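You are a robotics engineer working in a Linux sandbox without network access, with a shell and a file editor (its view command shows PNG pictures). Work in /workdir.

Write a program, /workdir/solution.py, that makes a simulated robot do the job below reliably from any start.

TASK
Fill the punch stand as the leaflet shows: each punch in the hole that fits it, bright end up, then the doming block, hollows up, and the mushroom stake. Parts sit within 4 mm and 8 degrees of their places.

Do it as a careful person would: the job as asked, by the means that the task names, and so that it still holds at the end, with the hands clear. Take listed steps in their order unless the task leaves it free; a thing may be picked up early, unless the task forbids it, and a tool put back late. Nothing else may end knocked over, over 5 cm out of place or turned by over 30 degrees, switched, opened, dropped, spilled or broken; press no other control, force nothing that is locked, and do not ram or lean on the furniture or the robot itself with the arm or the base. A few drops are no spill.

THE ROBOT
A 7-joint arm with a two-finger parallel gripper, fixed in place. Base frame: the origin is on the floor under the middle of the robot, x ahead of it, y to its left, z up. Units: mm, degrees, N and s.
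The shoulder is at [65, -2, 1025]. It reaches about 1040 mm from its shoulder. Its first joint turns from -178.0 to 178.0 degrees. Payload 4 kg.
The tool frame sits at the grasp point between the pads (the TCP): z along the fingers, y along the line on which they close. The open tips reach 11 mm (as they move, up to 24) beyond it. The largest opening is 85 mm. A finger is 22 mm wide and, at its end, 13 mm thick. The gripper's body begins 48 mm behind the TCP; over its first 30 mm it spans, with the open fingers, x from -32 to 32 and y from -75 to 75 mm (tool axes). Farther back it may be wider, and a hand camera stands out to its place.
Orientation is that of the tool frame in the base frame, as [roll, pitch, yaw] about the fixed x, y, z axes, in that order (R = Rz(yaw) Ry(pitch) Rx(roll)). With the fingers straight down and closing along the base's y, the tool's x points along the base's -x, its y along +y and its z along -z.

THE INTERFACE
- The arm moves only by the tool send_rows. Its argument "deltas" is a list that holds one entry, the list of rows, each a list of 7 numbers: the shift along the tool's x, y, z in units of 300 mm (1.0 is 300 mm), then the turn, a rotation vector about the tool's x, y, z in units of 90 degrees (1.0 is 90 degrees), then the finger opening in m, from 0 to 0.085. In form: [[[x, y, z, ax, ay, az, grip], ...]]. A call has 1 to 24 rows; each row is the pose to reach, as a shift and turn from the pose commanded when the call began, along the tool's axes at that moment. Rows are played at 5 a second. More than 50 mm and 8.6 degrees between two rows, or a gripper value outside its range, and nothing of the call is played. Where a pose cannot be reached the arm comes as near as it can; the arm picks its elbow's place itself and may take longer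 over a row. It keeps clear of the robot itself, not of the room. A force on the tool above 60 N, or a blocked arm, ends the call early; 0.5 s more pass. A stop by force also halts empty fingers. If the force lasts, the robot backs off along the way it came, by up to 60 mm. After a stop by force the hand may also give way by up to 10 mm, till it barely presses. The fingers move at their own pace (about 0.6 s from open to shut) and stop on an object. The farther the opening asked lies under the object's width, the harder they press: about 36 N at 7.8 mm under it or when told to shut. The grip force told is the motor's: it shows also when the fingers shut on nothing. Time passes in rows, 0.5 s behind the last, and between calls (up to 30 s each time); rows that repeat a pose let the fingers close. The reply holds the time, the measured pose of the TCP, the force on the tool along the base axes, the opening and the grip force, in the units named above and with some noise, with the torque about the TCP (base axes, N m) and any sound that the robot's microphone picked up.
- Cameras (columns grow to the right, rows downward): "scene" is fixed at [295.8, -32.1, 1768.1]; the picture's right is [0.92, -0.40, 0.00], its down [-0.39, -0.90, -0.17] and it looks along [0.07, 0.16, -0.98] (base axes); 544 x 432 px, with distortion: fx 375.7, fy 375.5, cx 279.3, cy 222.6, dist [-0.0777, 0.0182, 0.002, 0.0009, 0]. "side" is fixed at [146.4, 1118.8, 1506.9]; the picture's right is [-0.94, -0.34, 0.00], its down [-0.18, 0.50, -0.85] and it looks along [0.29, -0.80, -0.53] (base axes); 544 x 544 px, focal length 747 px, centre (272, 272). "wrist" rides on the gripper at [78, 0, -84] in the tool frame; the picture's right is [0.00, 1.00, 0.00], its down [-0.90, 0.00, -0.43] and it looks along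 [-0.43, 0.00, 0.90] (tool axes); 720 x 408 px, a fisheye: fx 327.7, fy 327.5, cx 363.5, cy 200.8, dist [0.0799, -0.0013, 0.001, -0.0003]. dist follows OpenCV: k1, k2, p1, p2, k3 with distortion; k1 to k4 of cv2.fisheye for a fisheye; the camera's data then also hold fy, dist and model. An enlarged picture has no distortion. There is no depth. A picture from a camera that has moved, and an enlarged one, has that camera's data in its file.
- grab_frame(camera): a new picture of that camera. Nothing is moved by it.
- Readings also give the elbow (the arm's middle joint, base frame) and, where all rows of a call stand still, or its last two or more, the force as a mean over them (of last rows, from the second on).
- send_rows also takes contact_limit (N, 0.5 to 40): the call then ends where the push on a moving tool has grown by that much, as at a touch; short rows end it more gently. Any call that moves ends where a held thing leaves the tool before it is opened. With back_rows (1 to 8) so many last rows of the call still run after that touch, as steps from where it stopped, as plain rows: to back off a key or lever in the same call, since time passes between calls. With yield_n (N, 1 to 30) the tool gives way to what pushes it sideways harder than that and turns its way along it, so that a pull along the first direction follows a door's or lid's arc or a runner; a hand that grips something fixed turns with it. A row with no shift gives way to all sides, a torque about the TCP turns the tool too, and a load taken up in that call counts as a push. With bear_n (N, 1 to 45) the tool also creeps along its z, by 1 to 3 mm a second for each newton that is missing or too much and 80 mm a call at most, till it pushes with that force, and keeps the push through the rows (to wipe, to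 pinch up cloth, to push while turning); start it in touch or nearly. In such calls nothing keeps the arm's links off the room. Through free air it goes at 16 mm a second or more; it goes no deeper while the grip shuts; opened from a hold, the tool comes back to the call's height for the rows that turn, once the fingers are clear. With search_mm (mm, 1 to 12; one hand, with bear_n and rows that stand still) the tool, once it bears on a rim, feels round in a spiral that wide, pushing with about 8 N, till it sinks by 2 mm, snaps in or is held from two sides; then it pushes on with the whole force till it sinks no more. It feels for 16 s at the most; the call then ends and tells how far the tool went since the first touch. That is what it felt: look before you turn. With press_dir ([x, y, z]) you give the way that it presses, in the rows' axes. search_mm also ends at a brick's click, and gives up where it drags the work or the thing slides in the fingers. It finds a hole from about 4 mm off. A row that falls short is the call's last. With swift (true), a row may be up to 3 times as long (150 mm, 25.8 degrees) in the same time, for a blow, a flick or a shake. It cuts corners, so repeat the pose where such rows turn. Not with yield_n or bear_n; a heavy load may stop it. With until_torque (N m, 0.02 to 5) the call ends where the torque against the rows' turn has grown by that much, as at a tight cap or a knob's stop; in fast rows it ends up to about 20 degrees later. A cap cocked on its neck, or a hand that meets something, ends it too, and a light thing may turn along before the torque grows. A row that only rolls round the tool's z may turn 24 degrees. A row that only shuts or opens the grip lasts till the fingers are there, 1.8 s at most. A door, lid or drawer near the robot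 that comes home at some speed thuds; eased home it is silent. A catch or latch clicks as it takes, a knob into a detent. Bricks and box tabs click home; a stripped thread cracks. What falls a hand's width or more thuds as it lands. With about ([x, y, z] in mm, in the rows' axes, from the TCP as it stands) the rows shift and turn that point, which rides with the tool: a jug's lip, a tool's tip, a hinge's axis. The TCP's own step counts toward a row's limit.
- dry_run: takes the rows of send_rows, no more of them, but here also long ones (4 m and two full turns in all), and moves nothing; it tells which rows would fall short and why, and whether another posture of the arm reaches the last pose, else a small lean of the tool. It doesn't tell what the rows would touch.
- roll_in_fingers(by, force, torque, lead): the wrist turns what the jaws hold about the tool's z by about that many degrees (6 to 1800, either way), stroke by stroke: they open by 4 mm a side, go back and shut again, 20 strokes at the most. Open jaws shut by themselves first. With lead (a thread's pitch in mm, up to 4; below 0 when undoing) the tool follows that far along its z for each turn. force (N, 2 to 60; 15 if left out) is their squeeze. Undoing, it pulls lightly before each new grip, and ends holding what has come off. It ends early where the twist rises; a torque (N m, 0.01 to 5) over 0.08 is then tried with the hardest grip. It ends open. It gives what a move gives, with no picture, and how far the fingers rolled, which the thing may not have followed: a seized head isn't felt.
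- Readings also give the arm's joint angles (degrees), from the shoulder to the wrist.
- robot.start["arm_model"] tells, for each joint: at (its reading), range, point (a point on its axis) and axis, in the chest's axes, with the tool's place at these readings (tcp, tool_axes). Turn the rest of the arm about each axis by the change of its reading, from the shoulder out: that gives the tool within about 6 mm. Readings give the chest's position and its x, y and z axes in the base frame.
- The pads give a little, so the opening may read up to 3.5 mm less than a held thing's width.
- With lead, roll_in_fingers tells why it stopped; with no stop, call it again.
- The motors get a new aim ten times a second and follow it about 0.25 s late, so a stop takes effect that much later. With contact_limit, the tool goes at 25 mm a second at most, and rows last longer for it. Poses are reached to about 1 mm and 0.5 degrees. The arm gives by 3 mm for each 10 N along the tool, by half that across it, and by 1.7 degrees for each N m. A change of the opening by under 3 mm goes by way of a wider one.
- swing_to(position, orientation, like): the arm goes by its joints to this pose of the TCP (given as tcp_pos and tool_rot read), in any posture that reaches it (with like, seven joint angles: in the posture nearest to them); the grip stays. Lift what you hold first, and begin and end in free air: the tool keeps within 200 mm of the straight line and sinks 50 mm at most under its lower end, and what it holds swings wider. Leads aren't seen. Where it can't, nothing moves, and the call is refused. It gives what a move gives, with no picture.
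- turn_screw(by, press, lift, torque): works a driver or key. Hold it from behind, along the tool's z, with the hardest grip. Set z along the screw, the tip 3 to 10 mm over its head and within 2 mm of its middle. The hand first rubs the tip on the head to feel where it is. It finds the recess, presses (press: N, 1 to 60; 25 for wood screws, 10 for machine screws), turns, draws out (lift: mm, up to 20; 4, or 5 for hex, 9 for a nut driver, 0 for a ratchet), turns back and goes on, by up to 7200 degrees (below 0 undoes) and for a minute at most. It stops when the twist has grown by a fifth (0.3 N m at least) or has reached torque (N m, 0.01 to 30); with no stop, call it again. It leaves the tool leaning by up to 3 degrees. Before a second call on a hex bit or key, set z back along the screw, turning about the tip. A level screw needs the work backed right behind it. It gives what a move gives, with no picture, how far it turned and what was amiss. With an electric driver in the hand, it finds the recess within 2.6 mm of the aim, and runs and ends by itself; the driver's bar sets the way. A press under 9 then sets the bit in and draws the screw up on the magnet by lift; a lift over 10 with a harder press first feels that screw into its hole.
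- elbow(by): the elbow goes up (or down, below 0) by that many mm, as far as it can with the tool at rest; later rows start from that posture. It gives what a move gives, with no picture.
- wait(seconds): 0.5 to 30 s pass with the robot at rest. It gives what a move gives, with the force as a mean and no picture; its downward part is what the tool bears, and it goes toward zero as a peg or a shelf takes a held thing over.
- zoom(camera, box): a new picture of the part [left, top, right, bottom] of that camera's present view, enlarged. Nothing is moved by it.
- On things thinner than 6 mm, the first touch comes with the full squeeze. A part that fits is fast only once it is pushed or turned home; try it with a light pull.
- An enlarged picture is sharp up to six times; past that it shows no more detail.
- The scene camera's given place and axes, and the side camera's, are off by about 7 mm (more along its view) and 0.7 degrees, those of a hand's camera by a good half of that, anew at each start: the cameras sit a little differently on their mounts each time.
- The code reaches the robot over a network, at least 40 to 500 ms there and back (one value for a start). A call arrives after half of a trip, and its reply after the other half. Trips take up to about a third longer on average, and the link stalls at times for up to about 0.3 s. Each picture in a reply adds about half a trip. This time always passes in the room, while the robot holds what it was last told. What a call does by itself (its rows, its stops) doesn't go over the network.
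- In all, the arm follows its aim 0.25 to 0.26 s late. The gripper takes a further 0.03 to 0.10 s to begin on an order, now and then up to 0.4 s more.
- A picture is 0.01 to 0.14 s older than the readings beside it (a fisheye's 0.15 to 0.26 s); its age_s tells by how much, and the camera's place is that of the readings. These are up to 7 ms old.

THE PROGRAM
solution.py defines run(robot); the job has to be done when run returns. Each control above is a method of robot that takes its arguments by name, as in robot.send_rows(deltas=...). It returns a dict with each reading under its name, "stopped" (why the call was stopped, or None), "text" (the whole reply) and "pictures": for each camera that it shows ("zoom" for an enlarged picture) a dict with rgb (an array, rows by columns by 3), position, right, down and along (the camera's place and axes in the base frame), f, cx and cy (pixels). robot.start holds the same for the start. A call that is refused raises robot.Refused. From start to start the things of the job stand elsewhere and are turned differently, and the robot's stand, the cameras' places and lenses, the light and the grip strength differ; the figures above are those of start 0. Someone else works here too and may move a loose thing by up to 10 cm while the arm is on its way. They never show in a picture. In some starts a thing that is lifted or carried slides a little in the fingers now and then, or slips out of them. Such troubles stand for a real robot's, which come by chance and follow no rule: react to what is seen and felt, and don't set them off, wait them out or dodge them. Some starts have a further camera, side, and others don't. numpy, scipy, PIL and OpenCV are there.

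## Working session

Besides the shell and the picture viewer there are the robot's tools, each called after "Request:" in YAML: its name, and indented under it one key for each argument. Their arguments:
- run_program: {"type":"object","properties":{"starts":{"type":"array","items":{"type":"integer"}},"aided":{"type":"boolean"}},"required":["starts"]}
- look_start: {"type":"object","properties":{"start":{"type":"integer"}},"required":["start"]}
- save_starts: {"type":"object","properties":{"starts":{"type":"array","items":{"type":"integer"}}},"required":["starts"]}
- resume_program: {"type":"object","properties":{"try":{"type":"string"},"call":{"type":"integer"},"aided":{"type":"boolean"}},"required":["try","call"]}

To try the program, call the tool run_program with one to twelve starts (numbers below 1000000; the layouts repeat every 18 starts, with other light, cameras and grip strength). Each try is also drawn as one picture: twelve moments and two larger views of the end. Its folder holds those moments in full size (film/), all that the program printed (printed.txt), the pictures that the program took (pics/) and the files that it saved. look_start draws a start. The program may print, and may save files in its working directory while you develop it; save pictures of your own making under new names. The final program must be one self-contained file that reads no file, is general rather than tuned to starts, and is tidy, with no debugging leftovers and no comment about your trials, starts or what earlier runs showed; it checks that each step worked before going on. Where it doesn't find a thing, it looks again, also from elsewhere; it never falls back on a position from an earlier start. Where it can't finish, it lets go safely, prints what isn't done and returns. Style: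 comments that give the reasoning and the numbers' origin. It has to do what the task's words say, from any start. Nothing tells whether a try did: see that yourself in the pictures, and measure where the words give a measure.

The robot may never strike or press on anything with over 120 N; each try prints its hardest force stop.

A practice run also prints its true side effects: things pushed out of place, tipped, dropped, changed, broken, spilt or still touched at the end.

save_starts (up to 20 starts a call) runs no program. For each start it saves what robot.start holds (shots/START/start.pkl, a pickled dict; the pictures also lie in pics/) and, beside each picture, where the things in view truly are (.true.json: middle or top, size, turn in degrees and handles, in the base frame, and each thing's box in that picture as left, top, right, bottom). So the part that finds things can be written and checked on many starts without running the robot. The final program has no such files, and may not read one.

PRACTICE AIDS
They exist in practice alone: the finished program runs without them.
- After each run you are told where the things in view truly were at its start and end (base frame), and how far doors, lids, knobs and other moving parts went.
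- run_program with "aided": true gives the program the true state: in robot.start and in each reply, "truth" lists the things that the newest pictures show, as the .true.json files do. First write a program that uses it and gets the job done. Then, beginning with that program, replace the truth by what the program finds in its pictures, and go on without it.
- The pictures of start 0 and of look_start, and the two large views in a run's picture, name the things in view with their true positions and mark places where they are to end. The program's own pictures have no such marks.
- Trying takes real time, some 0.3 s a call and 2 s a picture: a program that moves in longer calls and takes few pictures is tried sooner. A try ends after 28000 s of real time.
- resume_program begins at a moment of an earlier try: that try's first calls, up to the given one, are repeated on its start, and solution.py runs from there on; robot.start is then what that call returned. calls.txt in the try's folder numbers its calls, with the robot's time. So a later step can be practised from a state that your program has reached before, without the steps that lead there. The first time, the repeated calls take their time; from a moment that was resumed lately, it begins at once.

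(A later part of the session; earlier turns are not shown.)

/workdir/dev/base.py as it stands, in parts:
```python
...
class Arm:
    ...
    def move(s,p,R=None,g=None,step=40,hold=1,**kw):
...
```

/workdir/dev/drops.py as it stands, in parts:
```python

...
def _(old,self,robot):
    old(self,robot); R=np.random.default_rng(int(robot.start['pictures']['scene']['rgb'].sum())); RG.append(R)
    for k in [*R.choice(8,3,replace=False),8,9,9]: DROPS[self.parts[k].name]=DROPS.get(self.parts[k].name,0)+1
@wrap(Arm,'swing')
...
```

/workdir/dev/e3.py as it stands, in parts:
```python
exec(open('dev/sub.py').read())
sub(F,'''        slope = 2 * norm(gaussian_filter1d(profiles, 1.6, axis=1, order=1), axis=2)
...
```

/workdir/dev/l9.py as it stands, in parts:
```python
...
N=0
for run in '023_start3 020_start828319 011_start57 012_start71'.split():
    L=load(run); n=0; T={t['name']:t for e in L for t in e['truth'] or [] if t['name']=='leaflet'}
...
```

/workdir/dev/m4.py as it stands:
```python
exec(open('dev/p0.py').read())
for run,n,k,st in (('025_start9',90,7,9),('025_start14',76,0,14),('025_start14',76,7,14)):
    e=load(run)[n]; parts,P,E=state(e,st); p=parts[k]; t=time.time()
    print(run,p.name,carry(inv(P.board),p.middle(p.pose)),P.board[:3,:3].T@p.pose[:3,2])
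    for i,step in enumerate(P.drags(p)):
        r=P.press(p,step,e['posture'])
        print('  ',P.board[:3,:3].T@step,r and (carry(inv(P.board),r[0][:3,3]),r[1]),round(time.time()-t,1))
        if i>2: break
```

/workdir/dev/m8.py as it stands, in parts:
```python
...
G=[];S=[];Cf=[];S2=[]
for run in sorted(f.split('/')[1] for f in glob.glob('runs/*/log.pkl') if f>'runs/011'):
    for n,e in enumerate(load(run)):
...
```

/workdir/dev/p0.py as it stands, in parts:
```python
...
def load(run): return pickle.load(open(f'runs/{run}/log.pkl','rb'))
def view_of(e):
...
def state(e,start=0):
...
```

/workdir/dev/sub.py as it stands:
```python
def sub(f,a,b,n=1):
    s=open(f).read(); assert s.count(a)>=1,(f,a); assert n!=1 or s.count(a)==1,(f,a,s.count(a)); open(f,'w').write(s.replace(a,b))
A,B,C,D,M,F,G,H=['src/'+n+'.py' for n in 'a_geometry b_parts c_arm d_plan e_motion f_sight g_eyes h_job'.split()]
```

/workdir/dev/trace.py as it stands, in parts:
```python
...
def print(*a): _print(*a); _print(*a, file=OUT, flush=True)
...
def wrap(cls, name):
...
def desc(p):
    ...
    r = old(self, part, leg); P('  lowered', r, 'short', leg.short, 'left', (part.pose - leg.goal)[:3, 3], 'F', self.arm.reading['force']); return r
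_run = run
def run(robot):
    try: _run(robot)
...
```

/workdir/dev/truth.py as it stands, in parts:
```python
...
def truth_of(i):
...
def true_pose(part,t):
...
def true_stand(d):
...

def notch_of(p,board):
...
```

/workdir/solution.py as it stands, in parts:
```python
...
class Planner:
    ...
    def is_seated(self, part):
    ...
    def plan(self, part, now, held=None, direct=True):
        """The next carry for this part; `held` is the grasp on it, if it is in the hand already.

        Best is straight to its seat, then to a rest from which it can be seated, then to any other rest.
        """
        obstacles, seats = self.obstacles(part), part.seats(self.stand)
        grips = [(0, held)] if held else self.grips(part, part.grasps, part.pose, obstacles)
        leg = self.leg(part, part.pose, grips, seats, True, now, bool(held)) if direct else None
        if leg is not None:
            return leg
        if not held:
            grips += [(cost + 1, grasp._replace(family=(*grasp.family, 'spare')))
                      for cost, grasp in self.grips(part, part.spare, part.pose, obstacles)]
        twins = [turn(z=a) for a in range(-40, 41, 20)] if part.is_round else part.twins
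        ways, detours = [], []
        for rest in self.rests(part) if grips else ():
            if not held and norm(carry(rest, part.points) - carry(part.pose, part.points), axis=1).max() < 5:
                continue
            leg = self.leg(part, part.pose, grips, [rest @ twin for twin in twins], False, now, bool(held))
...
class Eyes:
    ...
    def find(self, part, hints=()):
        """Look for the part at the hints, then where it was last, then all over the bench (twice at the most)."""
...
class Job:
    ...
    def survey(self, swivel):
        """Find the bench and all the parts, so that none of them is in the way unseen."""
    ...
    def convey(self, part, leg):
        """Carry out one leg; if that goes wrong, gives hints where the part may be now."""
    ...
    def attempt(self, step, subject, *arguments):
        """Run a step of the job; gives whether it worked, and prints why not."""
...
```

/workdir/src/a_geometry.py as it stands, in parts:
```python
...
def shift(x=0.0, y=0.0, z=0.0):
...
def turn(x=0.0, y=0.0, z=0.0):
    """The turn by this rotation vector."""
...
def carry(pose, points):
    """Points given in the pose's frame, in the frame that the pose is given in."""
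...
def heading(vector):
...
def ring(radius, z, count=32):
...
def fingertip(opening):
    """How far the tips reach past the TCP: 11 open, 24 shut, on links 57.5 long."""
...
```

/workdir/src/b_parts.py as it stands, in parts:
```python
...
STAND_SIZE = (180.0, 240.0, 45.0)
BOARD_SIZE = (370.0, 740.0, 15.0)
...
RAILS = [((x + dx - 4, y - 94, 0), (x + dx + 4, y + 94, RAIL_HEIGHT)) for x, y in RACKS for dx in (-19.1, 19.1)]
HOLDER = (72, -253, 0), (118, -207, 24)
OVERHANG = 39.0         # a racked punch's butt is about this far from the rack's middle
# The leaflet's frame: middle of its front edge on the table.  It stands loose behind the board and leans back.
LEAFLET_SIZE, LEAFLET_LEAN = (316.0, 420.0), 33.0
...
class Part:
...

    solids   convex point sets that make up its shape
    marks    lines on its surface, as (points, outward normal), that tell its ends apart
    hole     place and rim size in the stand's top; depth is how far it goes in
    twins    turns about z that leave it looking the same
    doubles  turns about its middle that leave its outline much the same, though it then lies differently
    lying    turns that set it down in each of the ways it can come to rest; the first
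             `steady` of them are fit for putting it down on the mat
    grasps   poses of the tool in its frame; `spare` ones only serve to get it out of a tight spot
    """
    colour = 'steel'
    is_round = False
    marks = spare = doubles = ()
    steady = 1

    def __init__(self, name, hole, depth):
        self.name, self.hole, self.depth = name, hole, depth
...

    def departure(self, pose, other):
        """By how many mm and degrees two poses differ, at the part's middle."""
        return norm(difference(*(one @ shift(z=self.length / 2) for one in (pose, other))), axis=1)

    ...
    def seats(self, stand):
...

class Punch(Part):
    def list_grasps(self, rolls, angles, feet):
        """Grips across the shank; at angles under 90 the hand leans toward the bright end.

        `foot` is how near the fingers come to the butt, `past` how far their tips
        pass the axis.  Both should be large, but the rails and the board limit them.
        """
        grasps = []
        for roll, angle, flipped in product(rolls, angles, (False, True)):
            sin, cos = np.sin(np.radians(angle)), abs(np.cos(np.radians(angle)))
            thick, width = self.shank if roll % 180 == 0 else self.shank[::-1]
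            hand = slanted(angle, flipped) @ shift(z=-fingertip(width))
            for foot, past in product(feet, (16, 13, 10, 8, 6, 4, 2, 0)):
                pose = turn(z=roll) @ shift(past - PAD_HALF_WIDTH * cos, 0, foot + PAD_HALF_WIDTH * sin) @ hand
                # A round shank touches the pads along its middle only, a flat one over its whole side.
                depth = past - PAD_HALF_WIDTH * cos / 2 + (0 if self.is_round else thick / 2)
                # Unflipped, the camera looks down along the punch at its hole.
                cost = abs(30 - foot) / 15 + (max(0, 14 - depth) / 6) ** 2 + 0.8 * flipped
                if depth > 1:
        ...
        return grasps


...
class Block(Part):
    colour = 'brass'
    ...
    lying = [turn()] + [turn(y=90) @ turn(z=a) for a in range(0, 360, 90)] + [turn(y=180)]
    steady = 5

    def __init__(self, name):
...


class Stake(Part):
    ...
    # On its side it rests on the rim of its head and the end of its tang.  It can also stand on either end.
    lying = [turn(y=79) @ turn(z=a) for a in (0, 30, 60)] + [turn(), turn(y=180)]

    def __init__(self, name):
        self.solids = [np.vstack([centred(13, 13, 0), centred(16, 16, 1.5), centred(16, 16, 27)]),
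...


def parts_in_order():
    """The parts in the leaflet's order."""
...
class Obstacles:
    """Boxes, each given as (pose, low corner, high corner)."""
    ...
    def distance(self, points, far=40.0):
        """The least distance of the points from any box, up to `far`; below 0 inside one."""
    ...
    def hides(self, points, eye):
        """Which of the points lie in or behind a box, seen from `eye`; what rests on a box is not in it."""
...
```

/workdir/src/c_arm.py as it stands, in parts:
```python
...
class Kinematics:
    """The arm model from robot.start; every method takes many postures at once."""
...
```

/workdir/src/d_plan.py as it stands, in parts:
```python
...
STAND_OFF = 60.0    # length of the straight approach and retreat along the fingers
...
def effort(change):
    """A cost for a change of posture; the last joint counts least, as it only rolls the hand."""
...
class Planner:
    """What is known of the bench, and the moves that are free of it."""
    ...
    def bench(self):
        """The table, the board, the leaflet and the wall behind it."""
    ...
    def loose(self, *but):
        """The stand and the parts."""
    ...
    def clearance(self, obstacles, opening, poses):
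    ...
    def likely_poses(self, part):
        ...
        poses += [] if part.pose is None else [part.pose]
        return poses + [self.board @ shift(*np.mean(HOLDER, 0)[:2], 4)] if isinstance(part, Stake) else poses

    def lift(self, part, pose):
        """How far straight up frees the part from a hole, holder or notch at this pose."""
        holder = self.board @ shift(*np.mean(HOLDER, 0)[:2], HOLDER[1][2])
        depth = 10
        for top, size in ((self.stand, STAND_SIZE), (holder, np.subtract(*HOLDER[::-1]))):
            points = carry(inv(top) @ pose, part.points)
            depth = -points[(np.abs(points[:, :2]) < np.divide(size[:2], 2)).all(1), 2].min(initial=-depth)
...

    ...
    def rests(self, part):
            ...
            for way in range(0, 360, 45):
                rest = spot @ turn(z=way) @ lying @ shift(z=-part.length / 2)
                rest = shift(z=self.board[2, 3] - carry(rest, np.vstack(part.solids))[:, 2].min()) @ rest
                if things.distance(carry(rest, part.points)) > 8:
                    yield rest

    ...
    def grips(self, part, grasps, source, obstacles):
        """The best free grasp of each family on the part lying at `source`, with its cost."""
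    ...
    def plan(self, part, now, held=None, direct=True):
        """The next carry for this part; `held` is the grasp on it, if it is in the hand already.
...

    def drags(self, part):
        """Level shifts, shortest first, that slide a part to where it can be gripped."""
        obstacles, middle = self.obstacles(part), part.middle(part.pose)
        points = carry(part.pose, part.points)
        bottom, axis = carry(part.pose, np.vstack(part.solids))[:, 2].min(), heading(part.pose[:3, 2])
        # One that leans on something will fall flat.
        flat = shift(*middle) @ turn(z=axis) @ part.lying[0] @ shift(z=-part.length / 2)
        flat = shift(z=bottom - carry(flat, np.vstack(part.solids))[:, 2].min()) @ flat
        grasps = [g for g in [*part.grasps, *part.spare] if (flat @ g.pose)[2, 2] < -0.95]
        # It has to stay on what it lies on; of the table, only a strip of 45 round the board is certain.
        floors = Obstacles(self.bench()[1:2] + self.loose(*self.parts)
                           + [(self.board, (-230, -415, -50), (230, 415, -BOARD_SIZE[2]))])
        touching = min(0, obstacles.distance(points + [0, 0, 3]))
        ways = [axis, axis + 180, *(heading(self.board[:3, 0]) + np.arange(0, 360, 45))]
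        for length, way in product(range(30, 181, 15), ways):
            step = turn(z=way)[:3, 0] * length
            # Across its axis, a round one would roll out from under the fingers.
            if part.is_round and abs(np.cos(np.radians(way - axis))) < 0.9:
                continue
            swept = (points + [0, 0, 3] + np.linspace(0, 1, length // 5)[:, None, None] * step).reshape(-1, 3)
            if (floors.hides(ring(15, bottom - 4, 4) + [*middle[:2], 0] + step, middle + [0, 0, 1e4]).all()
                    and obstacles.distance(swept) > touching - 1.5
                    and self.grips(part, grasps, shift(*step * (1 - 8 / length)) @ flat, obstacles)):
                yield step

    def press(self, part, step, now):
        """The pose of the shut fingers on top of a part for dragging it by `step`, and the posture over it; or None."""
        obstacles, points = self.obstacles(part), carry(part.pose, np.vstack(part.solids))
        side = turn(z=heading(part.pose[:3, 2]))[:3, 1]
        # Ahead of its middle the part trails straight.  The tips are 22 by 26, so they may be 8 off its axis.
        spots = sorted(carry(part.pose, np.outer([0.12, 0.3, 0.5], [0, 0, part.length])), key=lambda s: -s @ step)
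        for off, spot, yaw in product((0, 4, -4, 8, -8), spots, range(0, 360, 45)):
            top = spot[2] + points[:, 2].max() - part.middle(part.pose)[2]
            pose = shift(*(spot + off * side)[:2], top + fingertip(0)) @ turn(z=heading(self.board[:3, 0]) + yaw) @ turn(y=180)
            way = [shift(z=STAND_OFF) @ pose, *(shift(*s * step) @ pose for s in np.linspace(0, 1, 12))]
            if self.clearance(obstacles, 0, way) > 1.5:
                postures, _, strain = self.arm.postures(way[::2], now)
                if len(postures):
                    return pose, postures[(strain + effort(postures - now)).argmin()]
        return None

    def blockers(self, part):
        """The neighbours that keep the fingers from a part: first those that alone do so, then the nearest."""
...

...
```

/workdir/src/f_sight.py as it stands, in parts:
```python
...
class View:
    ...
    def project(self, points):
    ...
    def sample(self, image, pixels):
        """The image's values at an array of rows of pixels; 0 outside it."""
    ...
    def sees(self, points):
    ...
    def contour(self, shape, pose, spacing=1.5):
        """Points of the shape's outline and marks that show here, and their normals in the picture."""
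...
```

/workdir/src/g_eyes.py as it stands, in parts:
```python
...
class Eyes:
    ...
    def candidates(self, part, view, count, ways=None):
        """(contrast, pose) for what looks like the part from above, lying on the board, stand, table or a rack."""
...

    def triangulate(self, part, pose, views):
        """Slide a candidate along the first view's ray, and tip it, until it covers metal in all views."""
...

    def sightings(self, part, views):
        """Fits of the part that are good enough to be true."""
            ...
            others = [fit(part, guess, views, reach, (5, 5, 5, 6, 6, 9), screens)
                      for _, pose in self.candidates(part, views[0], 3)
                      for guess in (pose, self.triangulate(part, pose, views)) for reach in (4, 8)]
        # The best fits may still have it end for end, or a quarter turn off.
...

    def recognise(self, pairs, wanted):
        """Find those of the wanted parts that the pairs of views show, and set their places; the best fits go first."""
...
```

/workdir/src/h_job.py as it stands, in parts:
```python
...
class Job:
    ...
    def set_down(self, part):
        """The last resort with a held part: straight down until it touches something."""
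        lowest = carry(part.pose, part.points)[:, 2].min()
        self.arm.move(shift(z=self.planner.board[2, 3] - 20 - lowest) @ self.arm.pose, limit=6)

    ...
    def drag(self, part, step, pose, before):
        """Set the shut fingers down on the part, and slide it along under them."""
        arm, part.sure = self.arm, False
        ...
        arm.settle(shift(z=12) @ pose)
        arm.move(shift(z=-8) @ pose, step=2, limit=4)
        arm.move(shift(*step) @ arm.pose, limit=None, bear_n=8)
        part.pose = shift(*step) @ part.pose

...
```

```bash
cd /workdir; export OMP_NUM_THREADS=1 OPENBLAS_NUM_THREADS=1; sed -e "s#^N=0#N=0\nif sys.argv[1]=='old': exec(open('/tmp/f_old.py').read())#" -e "s#'023_start3 020_start828319 011_start57 012_start71'#'023_start3 020_start828319 011_start57 012_start71 026_start14 025_start6'#" dev/l9.py > dev/m9.py; (timeout 575 python3 dev/m9.py old > /tmp/o.txt & timeout 575 python3 dev/m9.py new > /tmp/n.txt; wait); cat /tmp/o.txt; echo; cat /tmp/n.txt
```

```text
023_start3 30
FALSE 020_start828319 16 narrow liner False [222.4 -96.6   3.6]
FALSE 020_start828319 26 narrow liner False [-179.3 -321.9   24. ]
FALSE 020_start828319 30 tiny doming punch False [-191.5 -293.3   -8.5]
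FALSE 020_start828319 36 narrow liner False [300.5 408.2  -9.6]
FALSE 020_start828319 38 broad planisher False [ 32.7 140.2  60.2]
020_start828319 63
FALSE 011_start57 15 small doming punch False [-191.  -174.6  -14.7]
FALSE 011_start57 19 broad planisher False [-190.7  327.1   -0.7]
011_start57 89

023_start3 30
FALSE 020_start828319 20 tiny doming punch False [  13.7 -370.1    2.9]
FALSE 020_start828319 26 narrow liner False [-185.6 -321.     3.8]
FALSE 020_start828319 30 tiny doming punch False [-191.5 -296.    -8.8]
FALSE 020_start828319 36 narrow liner False [300.8 408.   -9.4]
FALSE 020_start828319 50 tiny doming punch False [-189.  301.  -15.]
020_start828319 63
FALSE 011_start57 15 small doming punch False [-191.1 -175.   -14.1]
FALSE 011_start57 19 broad planisher False [-190.7  327.1   -0.7]
FALSE 011_start57 68 medium doming punch False [-60.  236.   11.5]
011_start57 89
```

```bash
cd /workdir; export OMP_NUM_THREADS=1 OPENBLAS_NUM_THREADS=1; sed -i "s#if f>'runs/011'):#if f>'runs/011')[::3]:#" dev/m8.py; time (timeout 570 python3 dev/m8.py old & timeout 570 python3 dev/m8.py new; wait)
```

```text
old hand 90 [0.21 0.37 0.72 0.84 0.89] [0.61 0.43 0.6 ] 
 stand [0.75 0.78 0.83 0.89 0.9 ] moved [0.09 0.12 0.18 0.22] 
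 confirm 178 [0.55 0.72 0.81 0.88 0.91] moved [0.22 0.4  0.55 0.65]
new hand 90 [0.27 0.47 0.73 0.87 0.91] [0.59 0.44 0.6 ] 
 stand [0.76 0.79 0.84 0.88 0.91] moved [0.1  0.13 0.19 0.24] 
 confirm 178 [0.52 0.75 0.85 0.9  0.93] moved [0.24 0.41 0.58 0.66]
real	4m20.384s
user	8m31.835s
sys	0m2.044s
```

```bash
cd /workdir; export OMP_NUM_THREADS=1 OPENBLAS_NUM_THREADS=1; cat > dev/e4.py <<'E'
exec(open('dev/sub.py').read())
s=open(D).read()
a=s.index('    def drags(self, part):'); b=s.index('    def blockers(self, part):')
s=s[:a]+s[b:]
s=s.rstrip('\n')+'''

    def drags(self, part):
        """Level shifts, shortest first, that slide a part to where it can be gripped from above."""
        obstacles, middle, axis = self.obstacles(part), part.middle(part.pose), heading(part.pose[:3, 2])
        # If it leans on something, it will fall flat.
        flat = part.laid(shift(*middle[:2], part.heights(part.pose).min()) @ turn(z=axis), part.lying[0])
        grasps = [grasp for grasp in [*part.grasps, *part.spare] if (flat @ grasp.pose)[2, 2] < -0.95]
        # It has to stay on what it lies on; of the table, only a strip of 45 round the board is certain.
        table = self.board, (-230, -415, -50), (230, 415, -BOARD_SIZE[2])
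        floors = Obstacles([table, self.bench()[1], *self.loose(*self.parts)])
        under = ring(15, part.heights(part.pose).min() - 4, 4) + [*middle[:2], 0]
        points = carry(part.pose, part.points) + [0, 0, 3]
        scrape = min(0, obstacles.distance(points)) - 1.5
        ways = [axis, axis + 180, *heading(self.board[:3, 0]) + np.arange(0, 360, 45)]
        for length, way in product(range(25, 180, 15), ways):
            # Across its axis, a round one would roll out from under the fingers.
            if part.is_round and abs(np.cos(np.radians(way - axis))) < 0.9:
                continue
            ahead = turn(z=way)[:3, 0]
            if (floors.hides(under + length * ahead, middle + [0, 0, 1e4]).all()
                    and all(obstacles.distance(points + gone * ahead) > scrape for gone in range(5, length + 10, 5))
                    and self.grips(part, grasps, shift(*length * ahead) @ flat, obstacles)):
                yield (length + 8) * ahead      # the part lags behind the hand, which gives sideways

    def press(self, part, step, now):
        """The pose of the shut fingers on top of a part, to drag it by `step`, and the posture over that; or None."""
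        obstacles, side = self.obstacles(part), turn(z=heading(part.pose[:3, 2]))[:3, 1]
        level = shift(z=part.heights(part.pose).max() + fingertip(0))
        # Pressed ahead of its middle, the part trails straight.  The tips are 22 by 26, so they may be 8 off its axis.
        spots = sorted(carry(part.pose, np.outer(part.crest, [0, 0, 1])), key=lambda spot: -spot @ step)
        for off, spot, yaw in product((0, 4, -4, 8, -8), spots, heading(self.board[:3, 0]) + np.arange(0, 360, 45)):
            pose = level @ shift(*(spot + off * side)[:2]) @ turn(z=yaw) @ turn(y=180)
            way = [shift(z=STAND_OFF) @ pose] + [shift(*share * step) @ pose for share in np.linspace(0, 1, 12)]
            if self.clearance(obstacles, 0, way) > 1.5:
                postures, _, strain = self.arm.postures(way[::2], now)
                if len(postures):
                    return pose, postures[(strain + effort(postures - now)).argmin()]
        return None


'''
open(D,'w').write(s)
sub(D,'''                rest = spot @ turn(z=way) @ lying @ shift(z=-part.length / 2)
                rest = shift(z=self.board[2, 3] - carry(rest, np.vstack(part.solids))[:, 2].min()) @ rest
''','''                rest = part.laid(spot @ turn(z=way), lying)
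''')
sub(D,'''    def lift(self, part, pose):
        """How far straight up frees the part from a hole, holder or notch at this pose."""
        holder = self.board @ shift(*np.mean(HOLDER, 0)[:2], HOLDER[1][2])
        depth = 10
        for top, size in ((self.stand, STAND_SIZE), (holder, np.subtract(*HOLDER[::-1]))):
''','''    def jams(self, part):
        """Poses in which a part sticks aslant in the mouth of its hole, or the stake in that of its holder."""
        mouths = [shift(z=part.depth) @ part.seats(self.stand)[0]] + [self.board @ HOLDER_TOP] * isinstance(part, Stake)
        return [mouth @ shift(z=-part.depth / 3) @ turn(*lean)
                for mouth in mouths for angle in (8, 16, 24) for lean in ring(angle, 0, 16)]

    def lift(self, part, pose):
        """How far straight up frees the part from a hole, holder or notch at this pose."""
        depth = 10
        for top, size in ((self.stand, STAND_SIZE), (self.board @ HOLDER_TOP, np.subtract(*HOLDER[::-1]))):
''')
sub(D,"poses + [self.board @ shift(*np.mean(HOLDER, 0)[:2], 4)] if","poses + [self.board @ HOLDER_TOP @ shift(z=-20)] if")
sub(B,'''HOLDER = (72, -253, 0), (118, -207, 24)
''','''HOLDER = (72, -253, 0), (118, -207, 24)
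HOLDER_TOP = shift(95, -230, 24)
''')
sub(B,'''    grasps   poses''','''    crest    places along z where it is highest when it lies in the first way
    grasps   poses''')
sub(B,'''    def departure(self, pose, other):''','''    def heights(self, pose):
        return carry(pose, np.vstack(self.solids))[:, 2]

    def laid(self, place, lying):
        """Its pose when it lies in this way on a level surface, with its middle over the place."""
        pose = place @ lying @ shift(z=-self.length / 2)
        return shift(z=place[2, 3] - self.heights(pose).min()) @ pose

    def departure(self, pose, other):''')
sub(B,'''class Punch(Part):
''','''class Punch(Part):
    crest = (20, 35, 50)

''')
sub(B,'''    steady = 5
''','''    steady, crest = 5, (13,)
''')
sub(B,'''+ [turn(), turn(y=180)]
''','''+ [turn(), turn(y=180)]
    crest = (72,)
''')
s=open(G).read()
a=s.index('    def triangulate(self'); b=s.index('    def sightings(self')
s=s[:a]+'''    def coverage(self, part, pose, variants, views):
        """For each variant of the pose: how much more metal there is just inside its outline than just outside."""
        scores = 0
        for view in views:
            points, normals = view.contour(part, pose, 3)
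            outward = normals @ view.camera[:3, :2].T @ pose[:3, :3]
            metal = self.metal(part, view) * view.visible
            for offset in (-2, 2):
                probes = (points + offset * outward) @ variants[:, :3, :3].swapaxes(1, 2) + variants[:, None, :3, 3]
                scores = scores - offset * view.sample(metal, view.project(probes)).mean(1)
        return scores

    def triangulate(self, part, pose, views):
        """Slide a candidate along the first view's ray, and tip it if it lies, until it covers metal in all views."""
        middle = part.middle(pose)
        ray = views[0].camera[:3, 3] - middle
        tips = (0, -7, 7, -14, 14, -22, 22, -30, 30, -40, 40) if abs(pose[2, 2]) < 0.5 else (0,)
        tipped = [shift(*middle) @ turn(*np.cross(pose[:3, 2], [0, 0, tip])) @ shift(*-middle) @ pose @ shift(z=along)
                  for tip in tips for along in ((0, -5, 5) if abs(tip) > 20 else (0,))]
        poses = np.array([shift(*ray * rise / ray[2]) @ one for one in tipped for rise in range(-18, 55, 3)])
        return poses[self.coverage(part, pose, poses, views).argmax()]

    def guesses(self, part, views):
        """Rough poses of whatever may be the part, wherever it has come to rest."""
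        jams = [pose for pose in self.planner.jams(part) if views[0].sees(part.middle(pose)[None])[0]]
        jams.sort(key=lambda pose: -self.coverage(part, pose, pose[None], views)[0])
        return jams[:2] + [guess for _, pose in self.candidates(part, views[0], 3)
                           for guess in (pose, self.triangulate(part, pose, views))]

'''+s[b:]
open(G,'w').write(s)
sub(G,'''                      for _, pose in self.candidates(part, views[0], 3)
                      for guess in (pose, self.triangulate(part, pose, views)) for reach in (4, 8)]''','''                      for guess in self.guesses(part, views) for reach in (4, 8)]''')
sub(H,'''        lowest = carry(part.pose, part.points)[:, 2].min()
        self.arm.move(shift(z=self.planner.board[2, 3] - 20 - lowest) @ self.arm.pose, limit=6)''','''        self.arm.move(shift(z=self.planner.board[2, 3] - 20 - part.heights(part.pose).min()) @ self.arm.pose, limit=6)''')
sub(H,'''        """Set the shut fingers down on the part, and slide it along under them."""''','''        """Set the shut fingers down on the part, and slide it along; they hold it better than mat or wood do."""''')
sub(H,'''        arm.move(shift(z=-8) @ pose, step=2, limit=4)
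        arm.move(shift(*step) @ arm.pose, limit=None, bear_n=8)
''','''        arm.move(shift(z=-15) @ pose, step=2, limit=4)
        arm.move(shift(*step) @ arm.pose, limit=None, bear_n=8)
''')
E
python3 dev/e4.py; python3 dev/m4.py; cat > dev/m10.py <<'E'
exec(open('dev/p0.py').read())
L=load('025_start6')
for n in range(60,130):
    e=L[n]
    if e['tag']=='inspect' and L[n+1]['tag']=='inspect' and np.allclose(e['target'],L[n+1]['target']) and e['t']>1083:
        parts,P,E=state(e,6); p=parts[9]; vs=[view_of(e),view_of(L[n+1])]; c=np.array([633,-25,800])
        if norm(e['target'][:2]-c[:2])>170: continue
        t=time.time(); r=E.recognise([vs],[p]); print(n,norm(e['target'][:2]-c[:2]),r and (p.sure,p.middle(p.pose)-c,np.degrees(np.arccos(p.pose[2,2]))),time.time()-t)
        if r and p.sure:
            leg=P.plan(p,e['posture']); print(leg.grasp.family,leg.seated,P.lift(p,p.pose))
E
python3 dev/m10.py; awk 'length>120{print FILENAME": "FNR}' src/*.py
```

```text
025_start9 broad planisher [-14.4 346.4  11. ] [-0.6  0.8 -0. ]
   [ 21.2 -25.3  -0. ] (array([  1.7, 327.2,  46.4]), array([ 39.8,  47. ,  -1.2,  71.8,   0.9,  61.1, 139.1])) 0.1
   [33.  0. -0.] (array([  1.7, 327.2,  46.4]), array([ 39.8,  47. ,  -1.2,  71.8,   0.9,  61.1, 139.1])) 0.2
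   [ 23.3 -23.3  -0. ] (array([  1.7, 327.2,  46.4]), array([ 39.8,  47. ,  -1.2,  71.8,   0.9,  61.1, 139.1])) 0.2
   [ 30.8 -36.8  -0. ] (array([  1.7, 327.2,  46.4]), array([ 39.8,  47. ,  -1.2,  71.8,   0.9,  61.1, 139.1])) 0.3
025_start14 tiny doming punch [-32.6 135.2   5.3] [1.  0.2 0. ]
   [-78.  -0.  -0.] (array([-25.2, 136.7,  37.1]), array([  -6.9,   49. ,    5.4,   69.5,   -4.7,   61.7, -122.2])) 0.5
   [-93.  -0.  -0.] (array([-25.2, 136.7,  37.1]), array([  -6.9,   49. ,    5.4,   69.5,   -4.7,   61.7, -122.2])) 0.6
   [106.   20.5  -0. ] (array([-25.2, 136.7,  37.1]), array([  -9.6,   49. ,    0. ,   69.4,   -0. ,   61.6, -125.2])) 0.6
   [-108.   -0.   -0.] (array([-25.2, 136.7,  37.1]), array([  -6.9,   49. ,    5.4,   69.5,   -4.7,   61.7, -122.2])) 0.8
025_start14 broad planisher [-54.4 249.    4.2] [ 0.1  1.  -0. ]
   [  0. 108.  -0.] (array([-54.1, 254. ,  32.9]), array([ 13.3,  59.3,  34.3,  53.9, -30.2,  74.1, 150.1])) 0.5
75 16.447917569593923 (True, array([ 0.5,  0.4, -0.7]), np.float64(22.436055574605458)) 6.54644513130188
(0, 0, True) True 26.37712933285493
77 139.32006861985678 (True, array([ 0.5, -0.3, -1.4]), np.float64(22.03217486417376)) 15.090470314025879
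(180, 0, False) True 27.033078803657112
117 14.394023681170141 (True, array([ 0.4,  0.3, -0.6]), np.float64(22.559380912324233)) 10.040774583816528
(180, 0, False) True 26.272833426450102
119 139.32006861985678 [] 17.395788192749023
```

```bash
cd /workdir; cat > dev/hard2.py <<'E'

@wrap(Job,'drag')
def _(old,self,part,step,pose,before):
    P('DRAG',desc(part),'by',self.planner.board[:3,:3].T@step); old(self,part,step,pose,before); P(' dragged',np.array(self.arm.reading['tcp_pos'])-pose[:3,3],'F',self.arm.reading['force'])
def _run(robot):
    job=Job(robot); job.survey(0); pl,ey,arm=job.planner,job.eyes,job.arm
    R=np.random.default_rng(int(robot.start['pictures']['scene']['rgb'].sum()))
    for p in job.punches: job.attempt(job.seat,p)
    def take(p,goals):
        ob=pl.obstacles(p); grips=pl.grips(p,p.grasps,p.pose,ob)+[(c,g._replace(family=(*g.family,'spare'))) for c,g in pl.grips(p,p.spare,p.pose,ob)]
        leg=pl.leg(p,p.pose,grips,[g@t for g in goals for t in (p.twins if not p.is_round else [turn(z=a) for a in range(-40,41,20)])],False,arm.posture)
        P('SETUP',p.name,leg and leg.grasp.family)
        if leg is None: return False
        job.attempt(ey.find,p,job.convey(p,leg)); return True
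    def put(k,x,y,ways,heights):
        p=job.parts[k]
        if not p.sure: return
        for again in (0,1):
            for z in heights:
                if take(p,[p.laid(pl.board@shift(x,y,z)@turn(z=w),p.lying[0]) for w in ways]):
                    P('LIES',desc(p)); job.attempt(job.seat,p); P('RESULT',pl.is_seated(p),desc(p)); return
            if not again:
                try: ey.find(p,job.convey(p,pl.plan(p,arm.posture,direct=False)))
                except Setback as e: P('no setup',e); return
    s=R.choice([1,-1])
    put(7,-55,s*255,(90,270),(20,26))
    put(0,-20,-s*134,(0,180),(12,20,30,40,48))
    put(4,-55,-s*245,(90,270),(20,26))
    put(6,81,20,(90,270),(12,20,30,40,48))
    put(1,-55,s*265,(90,270),(20,26))
    put(9,-141,30,(90,270),(5,12,20,30))
E
cat src/*.py dev/trace.py dev/hard2.py > solution.py
```

```text
(no output)
```

Request:
run_program:
  starts: [14,7]
  aided: true

```text
start 14: the program ran to its end; ended at 1571 s after 787 calls; force stops 0; side effects: none; picture: runs/027_start14/film.png
truly, at the start (base frame, mm): medium doming punch middle [767.0, 50.0, 767.0], turned -135.0 degrees; narrow liner middle [725.0, 26.0, 763.0], turned 45.0 degrees; broad planisher middle [697.0, -13.0, 763.0], turned -135.0 degrees; tiny doming punch middle [663.0, -49.0, 764.0], turned -135.0 degrees; wide liner middle [404.0, -306.0, 765.0], turned -135.0 degrees; big doming punch middle [359.0, -332.0, 769.0], turned 45.0 degrees; slim planisher middle [334.0, -372.0, 762.0], turned -135.0 degrees; small doming punch middle [292.0, -399.0, 765.0], turned 45.0 degrees; doming block middle [609.0, -337.0, 758.0], turned -138.0 degrees; mushroom stake middle [473.0, -442.0, 791.0], turned -135.0 degrees; punch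 stand middle [551.0, -194.0, 767.0], turned -135.0 degrees; green work board middle [569.0, -212.0, 749.0], turned -135.0 degrees; leaflet middle [810.0, -411.0, 863.0], turned -139.0 degrees
truly, at the end (base frame, mm): medium doming punch middle [567.0, -246.0, 810.0], turned -24.0 degrees; narrow liner middle [615.0, -131.0, 806.0], turned -135.0 degrees; broad planisher middle [498.0, -248.0, 809.0], turned -135.0 degrees; tiny doming punch middle [644.0, -167.0, 806.0], turned -163.0 degrees; wide liner middle [579.0, -167.0, 809.0], turned -135.0 degrees; big doming punch middle [524.0, -288.0, 813.0], turned -87.0 degrees; slim planisher middle [676.0, -33.0, 766.0], turned 45.0 degrees; small doming punch middle [607.0, -205.0, 808.0], turned -66.0 degrees; doming block middle [609.0, -337.0, 758.0], turned -138.0 degrees; mushroom stake middle [477.0, -199.0, 806.0], turned -139.0 degrees; punch stand middle [551.0, -194.0, 767.0], turned -135.0 degrees; green work board middle [568.0, -212.0, 749.0], turned -135.0 degrees; leaflet middle [810.0, -411.0, 863.0], turned -139.0 degrees

start 7: the program ran to its end; ended at 1947 s after 986 calls; force stops 0; side effects: none; picture: runs/027_start7/film.png
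truly, at the start (base frame, mm): medium doming punch middle [557.0, 428.0, 767.0], turned -90.0 degrees; narrow liner middle [544.0, 381.0, 763.0], turned 90.0 degrees; broad planisher middle [552.0, 333.0, 763.0], turned -90.0 degrees; tiny doming punch middle [553.0, 284.0, 764.0], turned -90.0 degrees; wide liner middle [552.0, -81.0, 765.0], turned -90.0 degrees; big doming punch middle [539.0, -131.0, 769.0], turned 90.0 degrees; slim planisher middle [550.0, -177.0, 762.0], turned -90.0 degrees; small doming punch middle [539.0, -226.0, 765.0], turned 90.0 degrees; doming block middle [724.0, 421.0, 758.0], turned -38.0 degrees; mushroom stake middle [697.0, -128.0, 791.0], turned -90.0 degrees; punch stand middle [577.0, 102.0, 767.0], turned -90.0 degrees; green work board middle [602.0, 102.0, 749.0], turned -90.0 degrees; blue name plate middle [567.0, 605.0, 766.0], turned -90.0 degrees; red name plate middle [615.0, 605.0, 766.0], turned -90.0 degrees
truly, at the end (base frame, mm): medium doming punch middle [624.0, 78.0, 810.0], turned 1.0 degrees; narrow liner middle [577.0, 193.0, 806.0], turned -90.0 degrees; broad planisher middle [578.0, 27.0, 809.0], turned -90.0 degrees; tiny doming punch middle [624.0, 187.0, 806.0], turned -137.0 degrees; wide liner middle [577.0, 143.0, 809.0], turned -90.0 degrees; big doming punch middle [625.0, 17.0, 813.0], turned -61.0 degrees; slim planisher middle [578.0, 88.0, 806.0], turned -90.0 degrees; small doming punch middle [624.0, 134.0, 808.0], turned -41.0 degrees; doming block middle [724.0, 421.0, 758.0], turned -38.0 degrees; mushroom stake middle [527.0, 47.0, 806.0], turned -90.0 degrees; punch stand middle [577.0, 102.0, 767.0], turned -90.0 degrees; green work board middle [602.0, 102.0, 749.0],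 turned -90.0 degrees; leaflet middle [915.0, 117.0, 863.0], turned -89.0 degrees
narrow liner: it slipped out of the fingers
wide liner: it slipped out of the fingers
wide liner: it slipped out of the fingers
narrow liner: it slipped out of the fingers
slim planisher: it slipped out of the fingers
```

```bash
cd /workdir; cp bak/final_c.py solution.py; for s in 14 7; do echo "== $s"; awk '/SETUP/{f=1} f' runs/027_start$s/trace.txt | grep "SETUP\|LIES\|DRAG\|dragged\|RESULT\|PLAN\|no setup\|: \|Slip" | grep -v "stop send" | cut -c1-175; done
```

```text
== 14
 769.6 SETUP broad planisher None
 769.6 SETUP broad planisher (0, 40, True, False)
 841.1 LIES at [708.5   8.5 748.9] board [-55.9 255.8   4.5] axis [ 0. -1. -0.] sure True err [-0.5 -0.5 -0.1] tilt 90 yaw 136.0
 858.2 DRAG at [708.5   8.5 748.9] board [-55.9 255.8   4.5] axis [ 0. -1. -0.] sure True err [-0.5 -0.5 -0.1] tilt 90 yaw 136.0 by [-1.1 78.   0.1]
 873.8  dragged [54.1 55.4  0.1] F [-3.2, -1.3, 8.4]
 899.4 PLAN broad planisher REST (0, 60, False, False, 'spare') tip [-3.5  5.5] cost 5.2 short 0.0 [ -2.  54.   7.  72. 137. -44.  81.] [ 7. 52. -6. 78. 47. 41. 92.] 3 s
 960.0 PLAN broad planisher seat (0, 35, False, False) tip [ 4.  36.3] cost 0.0 short 0.0 [22. 55. -9. 98. 91. 58. 34.] [ -33.   29.  -16.  127.  111.   23. -130.] 1 s
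1016.8 RESULT True at [ 496.9 -248.2  808.7] board [-25.  -75.4  64. ] axis [0. 0. 1.] sure True err [-1.1 -0.2 -0.3] tilt 0 yaw -135.0
1016.8 SETUP tiny doming punch None
1016.8 SETUP tiny doming punch None
1016.8 SETUP tiny doming punch None
1016.8 SETUP tiny doming punch None
1016.8 SETUP tiny doming punch None
1016.8 no setup the arm cannot take it anywhere from where it is
1016.8 SETUP narrow liner None
1016.8 SETUP narrow liner (0, 35, False, False)
1091.0 LIES at [ 355.6 -349.   749.7] board [ -54.1 -246.5    4.8] axis [ 0. -1. -0.] sure True err [-0.4 -1.   0.7] tilt 90 yaw 136.0
1091.0 DRAG at [ 355.6 -349.   749.7] board [ -54.1 -246.5    4.8] axis [ 0. -1. -0.] sure True err [-0.4 -1.   0.7] tilt 90 yaw 136.0 by [   0.8 -108.    -0.1]
1121.5  dragged [-76.1 -78.   -0.8] F [-0.3, 1.1, 8.2]
1148.4 PLAN narrow liner REST (0, 90, False, 46, 'spare') tip [ 2. 57.] cost 2.6 short 0.0 [-69.  38.  -7.  96.   6.  47. -77.] [-58.  39.  -2.  99.   2.  43.  10.] 1 s
1202.1 PLAN narrow liner seat (0, 68, False, False) tip [ 5.9 40.2] cost 0.1 short 0.0 [-47.  52.  14.  69.  -6.  82.  16.] [ 19.  52.   8. 125. -60. -61.  -1.] 0 s
1250.3 RESULT True at [ 614.  -131.1  806. ] board [-24.5  90.2  61.5] axis [0. 0. 1.] sure True err [-1.  -0.1 -0. ] tilt 0 yaw -135.0
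1250.3 SETUP slim planisher None
1250.3 SETUP slim planisher None
1250.3 SETUP slim planisher None
1250.3 SETUP slim planisher None
1250.3 SETUP slim planisher None
1250.3 PLAN slim planisher REST (0, 31, True, False) tip [ 3.6 35.7] cost 0.9 short 0.0 [ -21.   26.  -14.  123. -101.  -24. -107.] [ 20.  57.  -3. 105. -77. -55.  21.] 3 s
1316.1 SETUP slim planisher None
1316.1 SETUP slim planisher None
1316.1 SETUP slim planisher None
1316.1 SETUP slim planisher None
1316.1 SETUP slim planisher None
1316.1 SETUP small doming punch None
1316.1 SETUP small doming punch None
1316.1 no setup the arm cannot take it anywhere from where it is
1316.1 SETUP mushroom stake None
1316.1 SETUP mushroom stake None
1316.1 SETUP mushroom stake (315, 45, False)
1384.8 LIES at [500.9 -87.2 760.4] board [-135.6   41.6   15.8] axis [-0.   1.   0.1] sure True err [-1.1 -1.2 -0.6] tilt 81 yaw 2.0
1384.8 DRAG at [500.9 -87.2 760.4] board [-135.6   41.6   15.8] axis [-0.   1.   0.1] sure True err [-1.1 -1.2 -0.6] tilt 81 yaw 2.0 by [-23.3  23.3   0. ]
1423.0  dragged [ 1.6 32.8 -1. ] F [-0.2, 0.9, 6.0]
1447.5 PLAN mushroom stake REST (300, 75, False, 'spare') tip [ 3.9 47. ] cost 2.0 short 2.0 [ 20.  32.  19. 112.  14.  35.  19.] [   1.   53.   12.   78.   13.   24. -135.] 3
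1520.1 PLAN mushroom stake seat (0, 45, False) tip [ 7.1 64.9] cost 1.5 short 0.0 [-27.  59.   6.  63. -47.  60. -78.] [  -1.   51.    5.   76.   29.   86. -140.] 0 s
1549.5 REPLAN mushroom stake seat (0, 45, False) tip [-4.  65.4] cost 1.5 short 0.0 [  -1.   49.    5.   75.   29.   88. -139.] [ -17.   30.    4.   97.    6.   53. -118.] 0 s
1570.5 RESULT True at [ 475.9 -198.8  806.4] board [-74.7 -55.3  61.7] axis [0. 0. 1.] sure True err [-1.1  0.2  0.4] tilt 0 yaw -139.0
== 7
 986.5 SETUP broad planisher None
 986.5 SETUP broad planisher (0, 40, False, False)
1064.1 LIES at [ 548.4 -152.8  749.1] board [ -54.6 -255.6    5.3] axis [-0. -1.  0.] sure True err [0.4 1.2 0.1] tilt 90 yaw -180.0
1096.8 DRAG at [ 548.4 -152.8  749.1] board [ -54.6 -255.6    5.3] axis [-0. -1.  0.] sure True err [0.4 1.2 0.1] tilt 90 yaw -180.0 by [ 0.1 78.  -0.1]
1131.2  dragged [ 1.9 74.7 -0.1] F [0.2, -3.5, 8.7]
1147.2 PLAN broad planisher REST (0, 90, False, -4, 'spare') tip [4. 7.] cost 3.1 short 0.0 [-12.  39. -11.  94.  10.  47. -92.] [ 24.  54. -12.  67.  11.  61. 143.] 4 s
1190.7 REPLAN broad planisher REST (0, 90, False, -4, 'spare') tip [3.2 8.2] cost 3.1 short 0.0 [ 24.  53. -13.  66.  12.  63. 143.] [ 22.  58. -15.  57.  10.  71. 146.] 1 s
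1213.1 PLAN broad planisher seat (0, 35, False, False) tip [ 4.  36.3] cost 0.0 short 0.0 [ 54.  50.  -9. 124. 115.  58.  11.] [ -12.   30.  -22.  126.  128.   16. -129.] 0 s
1254.2 REPLAN broad planisher seat (0, 35, False, False) tip [ 2.8 45.7] cost 0.0 short 0.0 [  -7.   26.  -15.  126.  126.   11. -128.] [ -12.   29.  -23.  128.  133.   18. -1
1268.6 RESULT True at [577.3  27.6 808.1] board [-25.3 -75.2  64. ] axis [0. 0. 1.] sure True err [-0.7  0.6 -0.9] tilt 0 yaw -90.0
1268.6 SETUP tiny doming punch None
1268.6 SETUP tiny doming punch None
1268.6 SETUP tiny doming punch None
1268.6 SETUP tiny doming punch None
1268.6 SETUP tiny doming punch None
1268.6 no setup the arm cannot take it anywhere from where it is
1268.6 SETUP narrow liner None
1268.6 SETUP narrow liner (0, 35, True, False)
1303.5   ! Slip swing_to it slipped out of the fingers since 1301.1 [552.8, 298.6, 860.2] [  4.  42. -10. 107. 103. -35. -10.] [  4.  42. -10. 107. 103. -35. -10.] [551.950657
narrow liner: it slipped out of the fingers
1321.6 LIES at [597.6 307.4 749.1] board [ -4.3 204.5   4.5] axis [ 0.2 -1.   0. ] sure True err [0.6 0.4 0.1] tilt 90 yaw -168.0
1321.6 PLAN narrow liner REST (0, 90, False, 46, 'spare') tip [ 0. 57.] cost 3.6 short 0.0 [ 44.  50.  29.  74. 155. -56.  89.] [ 50.  53.  27.  71. 156. -62. -21.] 1 s
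1383.5 PLAN narrow liner seat (0, 40, False, False) tip [ 4.6 37.1] cost 0.0 short 0.0 [ 58.  47.  -5. 114. 103.  47.  25.] [  29.   33.   -4.  121.  113.   24. -140.] 0 s
1438.6 RESULT True at [577.4 193.2 805.9] board [-24.8  90.4  61.5] axis [0. 0. 1.] sure True err [ 0.4  0.2 -0.1] tilt 0 yaw -90.0
1438.6 SETUP slim planisher None
1438.6 SETUP slim planisher None
1438.6 SETUP slim planisher None
1438.6 SETUP slim planisher None
1438.6 SETUP slim planisher None
1438.6 PLAN slim planisher REST (0, 35, False, False) tip [ 7.  36.3] cost 0.0 short 2.0 [   3.   26.  -18.  129.  118.   19. -130.] [ 48.  52.  -7. 119. 121.  55.  13.] 2 s
1475.7 REPLAN slim planisher REST (0, 35, False, False) tip [11.9 45.9] cost 0.0 short 2.0 [ 49.  49.  -7. 120. 119.  53.  15.] [ 28.  45. -16.  93.  37.  36. 113.] 1 s
1483.7   ! Slip swing_to it slipped out of the fingers since 1481.7 [539.3, 305.6, 814.7] [ 36.  44. -14.  98.  59.  39.  86.] [ 35.  44. -15.  98.  58.  39.  89.] [540.378913
slim planisher: it slipped out of the fingers
1507.5 SETUP slim planisher None
1507.5 SETUP slim planisher None
1507.5 SETUP slim planisher None
1507.5 SETUP slim planisher None
1507.5 SETUP slim planisher (0, 90, False, 26)
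1575.5 LIES at [683.7 123.8 747.5] board [81.4 20.7  3.2] axis [-0.  1.  0.] sure True err [ 0.7  0.8 -0.5] tilt 90 yaw 1.0
1575.5 DRAG at [683.7 123.8 747.5] board [81.4 20.7  3.2] axis [-0.  1.  0.] sure True err [ 0.7  0.8 -0.5] tilt 90 yaw 1.0 by [48. -0. -0.]
1596.5  dragged [47.8 -0.2 -0.3] F [-1.9, 0.5, 7.8]
1614.0 PLAN slim planisher REST (0, 90, False, 30) tip [ 0. 41.] cost 3.1 short 0.0 [ 8. 63. -6. 40.  5. 76. 78.] [ 28.  50.  -6.  75.   5.  56. 145.] 3 s
1657.2 PLAN slim planisher seat (0, 35, False, False) tip [ 4.  36.3] cost 0.1 short 0.0 [ 54.  50.  -9. 124. 115.  58.  10.] [   2.   30.  -17.  124.  116.   19. -126.] 0 s
1708.0 RESULT True at [577.4  88.3 805.7] board [-25.1 -14.5  61.5] axis [0. 0. 1.] sure True err [-0.6  0.3 -0.3] tilt 0 yaw -90.0
1708.0 SETUP small doming punch None
1708.0 SETUP small doming punch None
1708.0 no setup the arm cannot take it anywhere from where it is
1708.0 SETUP mushroom stake None
1708.0 SETUP mushroom stake None
1708.0 SETUP mushroom stake (45, 45, False)
1758.3 LIES at [467.1 146.2 759.3] board [-135.3   43.7   15. ] axis [-0.   1.   0.2] sure True err [ 0.1  0.2 -1.7] tilt 81 yaw 47.0
1758.3 DRAG at [467.1 146.2 759.3] board [-135.3   43.7   15. ] axis [-0.   1.   0.2] sure True err [ 0.1  0.2 -1.7] tilt 81 yaw 47.0 by [-23.3  23.3  -0. ]
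1800.3  dragged [-22.1  24.7  -1.8] F [-0.9, 0.7, 6.7]
1824.0 PLAN mushroom stake REST (300, 75, True, 'spare') tip [ 3.9 47. ] cost 2.0 short 2.0 [ 28.  27. -17. 130.  72.  31. 155.] [ -7.  52.  -1.  81.  42.  46. -17.] 3 s
1903.5 PLAN mushroom stake seat (0, 30, False) tip [ 5.  63.3] cost 1.5 short 0.0 [ -48.   46.   -9.  122. -128.   37.  -12.] [  17.   40.  -11.   89. -144.  -70.   46.] 0 s
1946.5 RESULT True at [527.5  47.6 805.8] board [-75.  -55.   61.7] axis [0. 0. 1.] sure True err [ 0.5  0.6 -0.2] tilt 0 yaw -90.0
```

```bash
cd /workdir; export OMP_NUM_THREADS=1 OPENBLAS_NUM_THREADS=1; cat > dev/m11.py <<'E'
exec(open('dev/p0.py').read())
R=np.random.default_rng(0); res=[]
for s in range(18):
    st=pickle.load(open(f'shots/{s}/start.pkl','rb')); d=truth_of(s)
    try: stand=true_stand(d)
    except KeyError: continue
    for k,upto in ((s%4,s%4),((s+1)%4,7)):
        parts=parts_in_order(); P=Planner(Kinematics(st),parts); P.stand=stand; P.board=stand@shift(25,0,-45)
        for i,p in enumerate(parts):
            if p.name in d: p.pose=true_pose(p,d[p.name]); p.notch=notch_of(p,P.board); p.sure=True
            if i<upto: p.pose=p.seats(stand)[0]
        p=parts[k]; J=P.jams(p); p.pose=J[R.integers(len(J))] if upto<7 else p.pose; now=np.array(st['joint angles']); out=[]
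        for mode in (0,1):
            t=time.time()
            if mode:
                ob=P.obstacles(p); p.pose=max((p.pose@tw for tw in p.twins[:9]),key=lambda pose:len(P.grips(p,p.grasps,pose,ob)))
            try: leg=P.plan(p,now,direct=upto<7); out.append('seat' if leg.seated else 'rest')
            except Setback: out.append('NO')
            out.append(round(time.time()-t))
        print(s,k,upto,out,flush=True)
E
timeout 570 python3 dev/m11.py
```

```text
0 0 0 ['seat', 0, 'seat', 0]
0 1 7 ['NO', 0, 'NO', 1]
1 1 1 ['rest', 1, 'seat', 1]
1 2 7 ['NO', 0, 'NO', 1]
2 2 2 ['seat', 1, 'seat', 0]
2 3 7 ['rest', 1, 'rest', 1]
3 3 3 ['rest', 1, 'seat', 1]
3 0 7 ['NO', 0, 'NO', 1]
4 0 0 ['seat', 0, 'seat', 0]
4 1 7 ['NO', 0, 'NO', 1]
5 1 1 ['rest', 1, 'seat', 1]
5 2 7 ['NO', 0, 'NO', 1]
6 2 2 ['seat', 0, 'seat', 1]
6 3 7 ['rest', 1, 'rest', 1]
7 3 3 ['rest', 1, 'rest', 1]
7 0 7 ['NO', 0, 'NO', 1]
8 0 0 ['seat', 0, 'seat', 0]
8 1 7 ['NO', 0, 'NO', 1]
9 1 1 ['seat', 0, 'seat', 1]
9 2 7 ['NO', 0, 'NO', 1]
10 2 2 ['seat', 0, 'seat', 1]
10 3 7 ['rest', 1, 'rest', 1]
11 3 3 ['NO', 0, 'seat', 1]
11 0 7 ['NO', 0, 'NO', 1]
12 0 0 ['seat', 0, 'seat', 0]
12 1 7 ['NO', 0, 'NO', 1]
13 1 1 ['seat', 0, 'seat', 1]
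13 2 7 ['NO', 0, 'NO', 1]
14 2 2 ['rest', 1, 'seat', 1]
14 3 7 ['rest', 1, 'rest', 2]
15 3 3 ['seat', 0, 'seat', 1]
15 0 7 ['NO', 0, 'NO', 1]
16 0 0 ['NO', 0, 'seat', 1]
16 1 7 ['NO', 0, 'NO', 1]
17 1 1 ['NO', 0, 'seat', 1]
17 2 7 ['NO', 0, 'NO', 1]
```

```bash
cd /workdir; cat > dev/e5.py <<'E'
exec(open('dev/sub.py').read())
sub(D,'''        obstacles, seats = self.obstacles(part), part.seats(self.stand)
''','''        obstacles, seats = self.obstacles(part), part.seats(self.stand)
        if part.is_round and not held and abs(part.pose[2, 2]) > 0.9:
            # Standing, it looks the same from all sides; it is taken from the one that has most room.
            part.pose = max((part.pose @ twin for twin in part.twins[:9]),
                            key=lambda pose: len(self.grips(part, part.grasps, pose, obstacles)))
''')
E
python3 dev/e5.py; awk 'length>120{print FILENAME": "FNR}' src/*.py; mkdir -p bak/src_e; cp src/*.py bak/src_e/; cat >> dev/trace.py <<'E'
E
python3 - <<'E'
s=open('/workdir/dev/trace.py').read()
add='''@wrap(Job,'drag')
def _(old,self,part,step,pose,before):
    P('DRAG',desc(part),'by',self.planner.board[:3,:3].T@step); old(self,part,step,pose,before); P(' dragged',np.array(self.arm.reading['tcp_pos'])-pose[:3,3],'F',self.arm.reading['force'])
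_run = run
'''
if 'DRAG' not in s: open('/workdir/dev/trace.py','w').write(s.replace('_run = run\n',add))
E
sed -i 's/R.choice(8,3,replace=False),8,9,9/R.choice(8,5,replace=False),8,9/' dev/drops.py; cat src/*.py dev/trace.py dev/drops.py > solution.py
```

```text
(no output)
```

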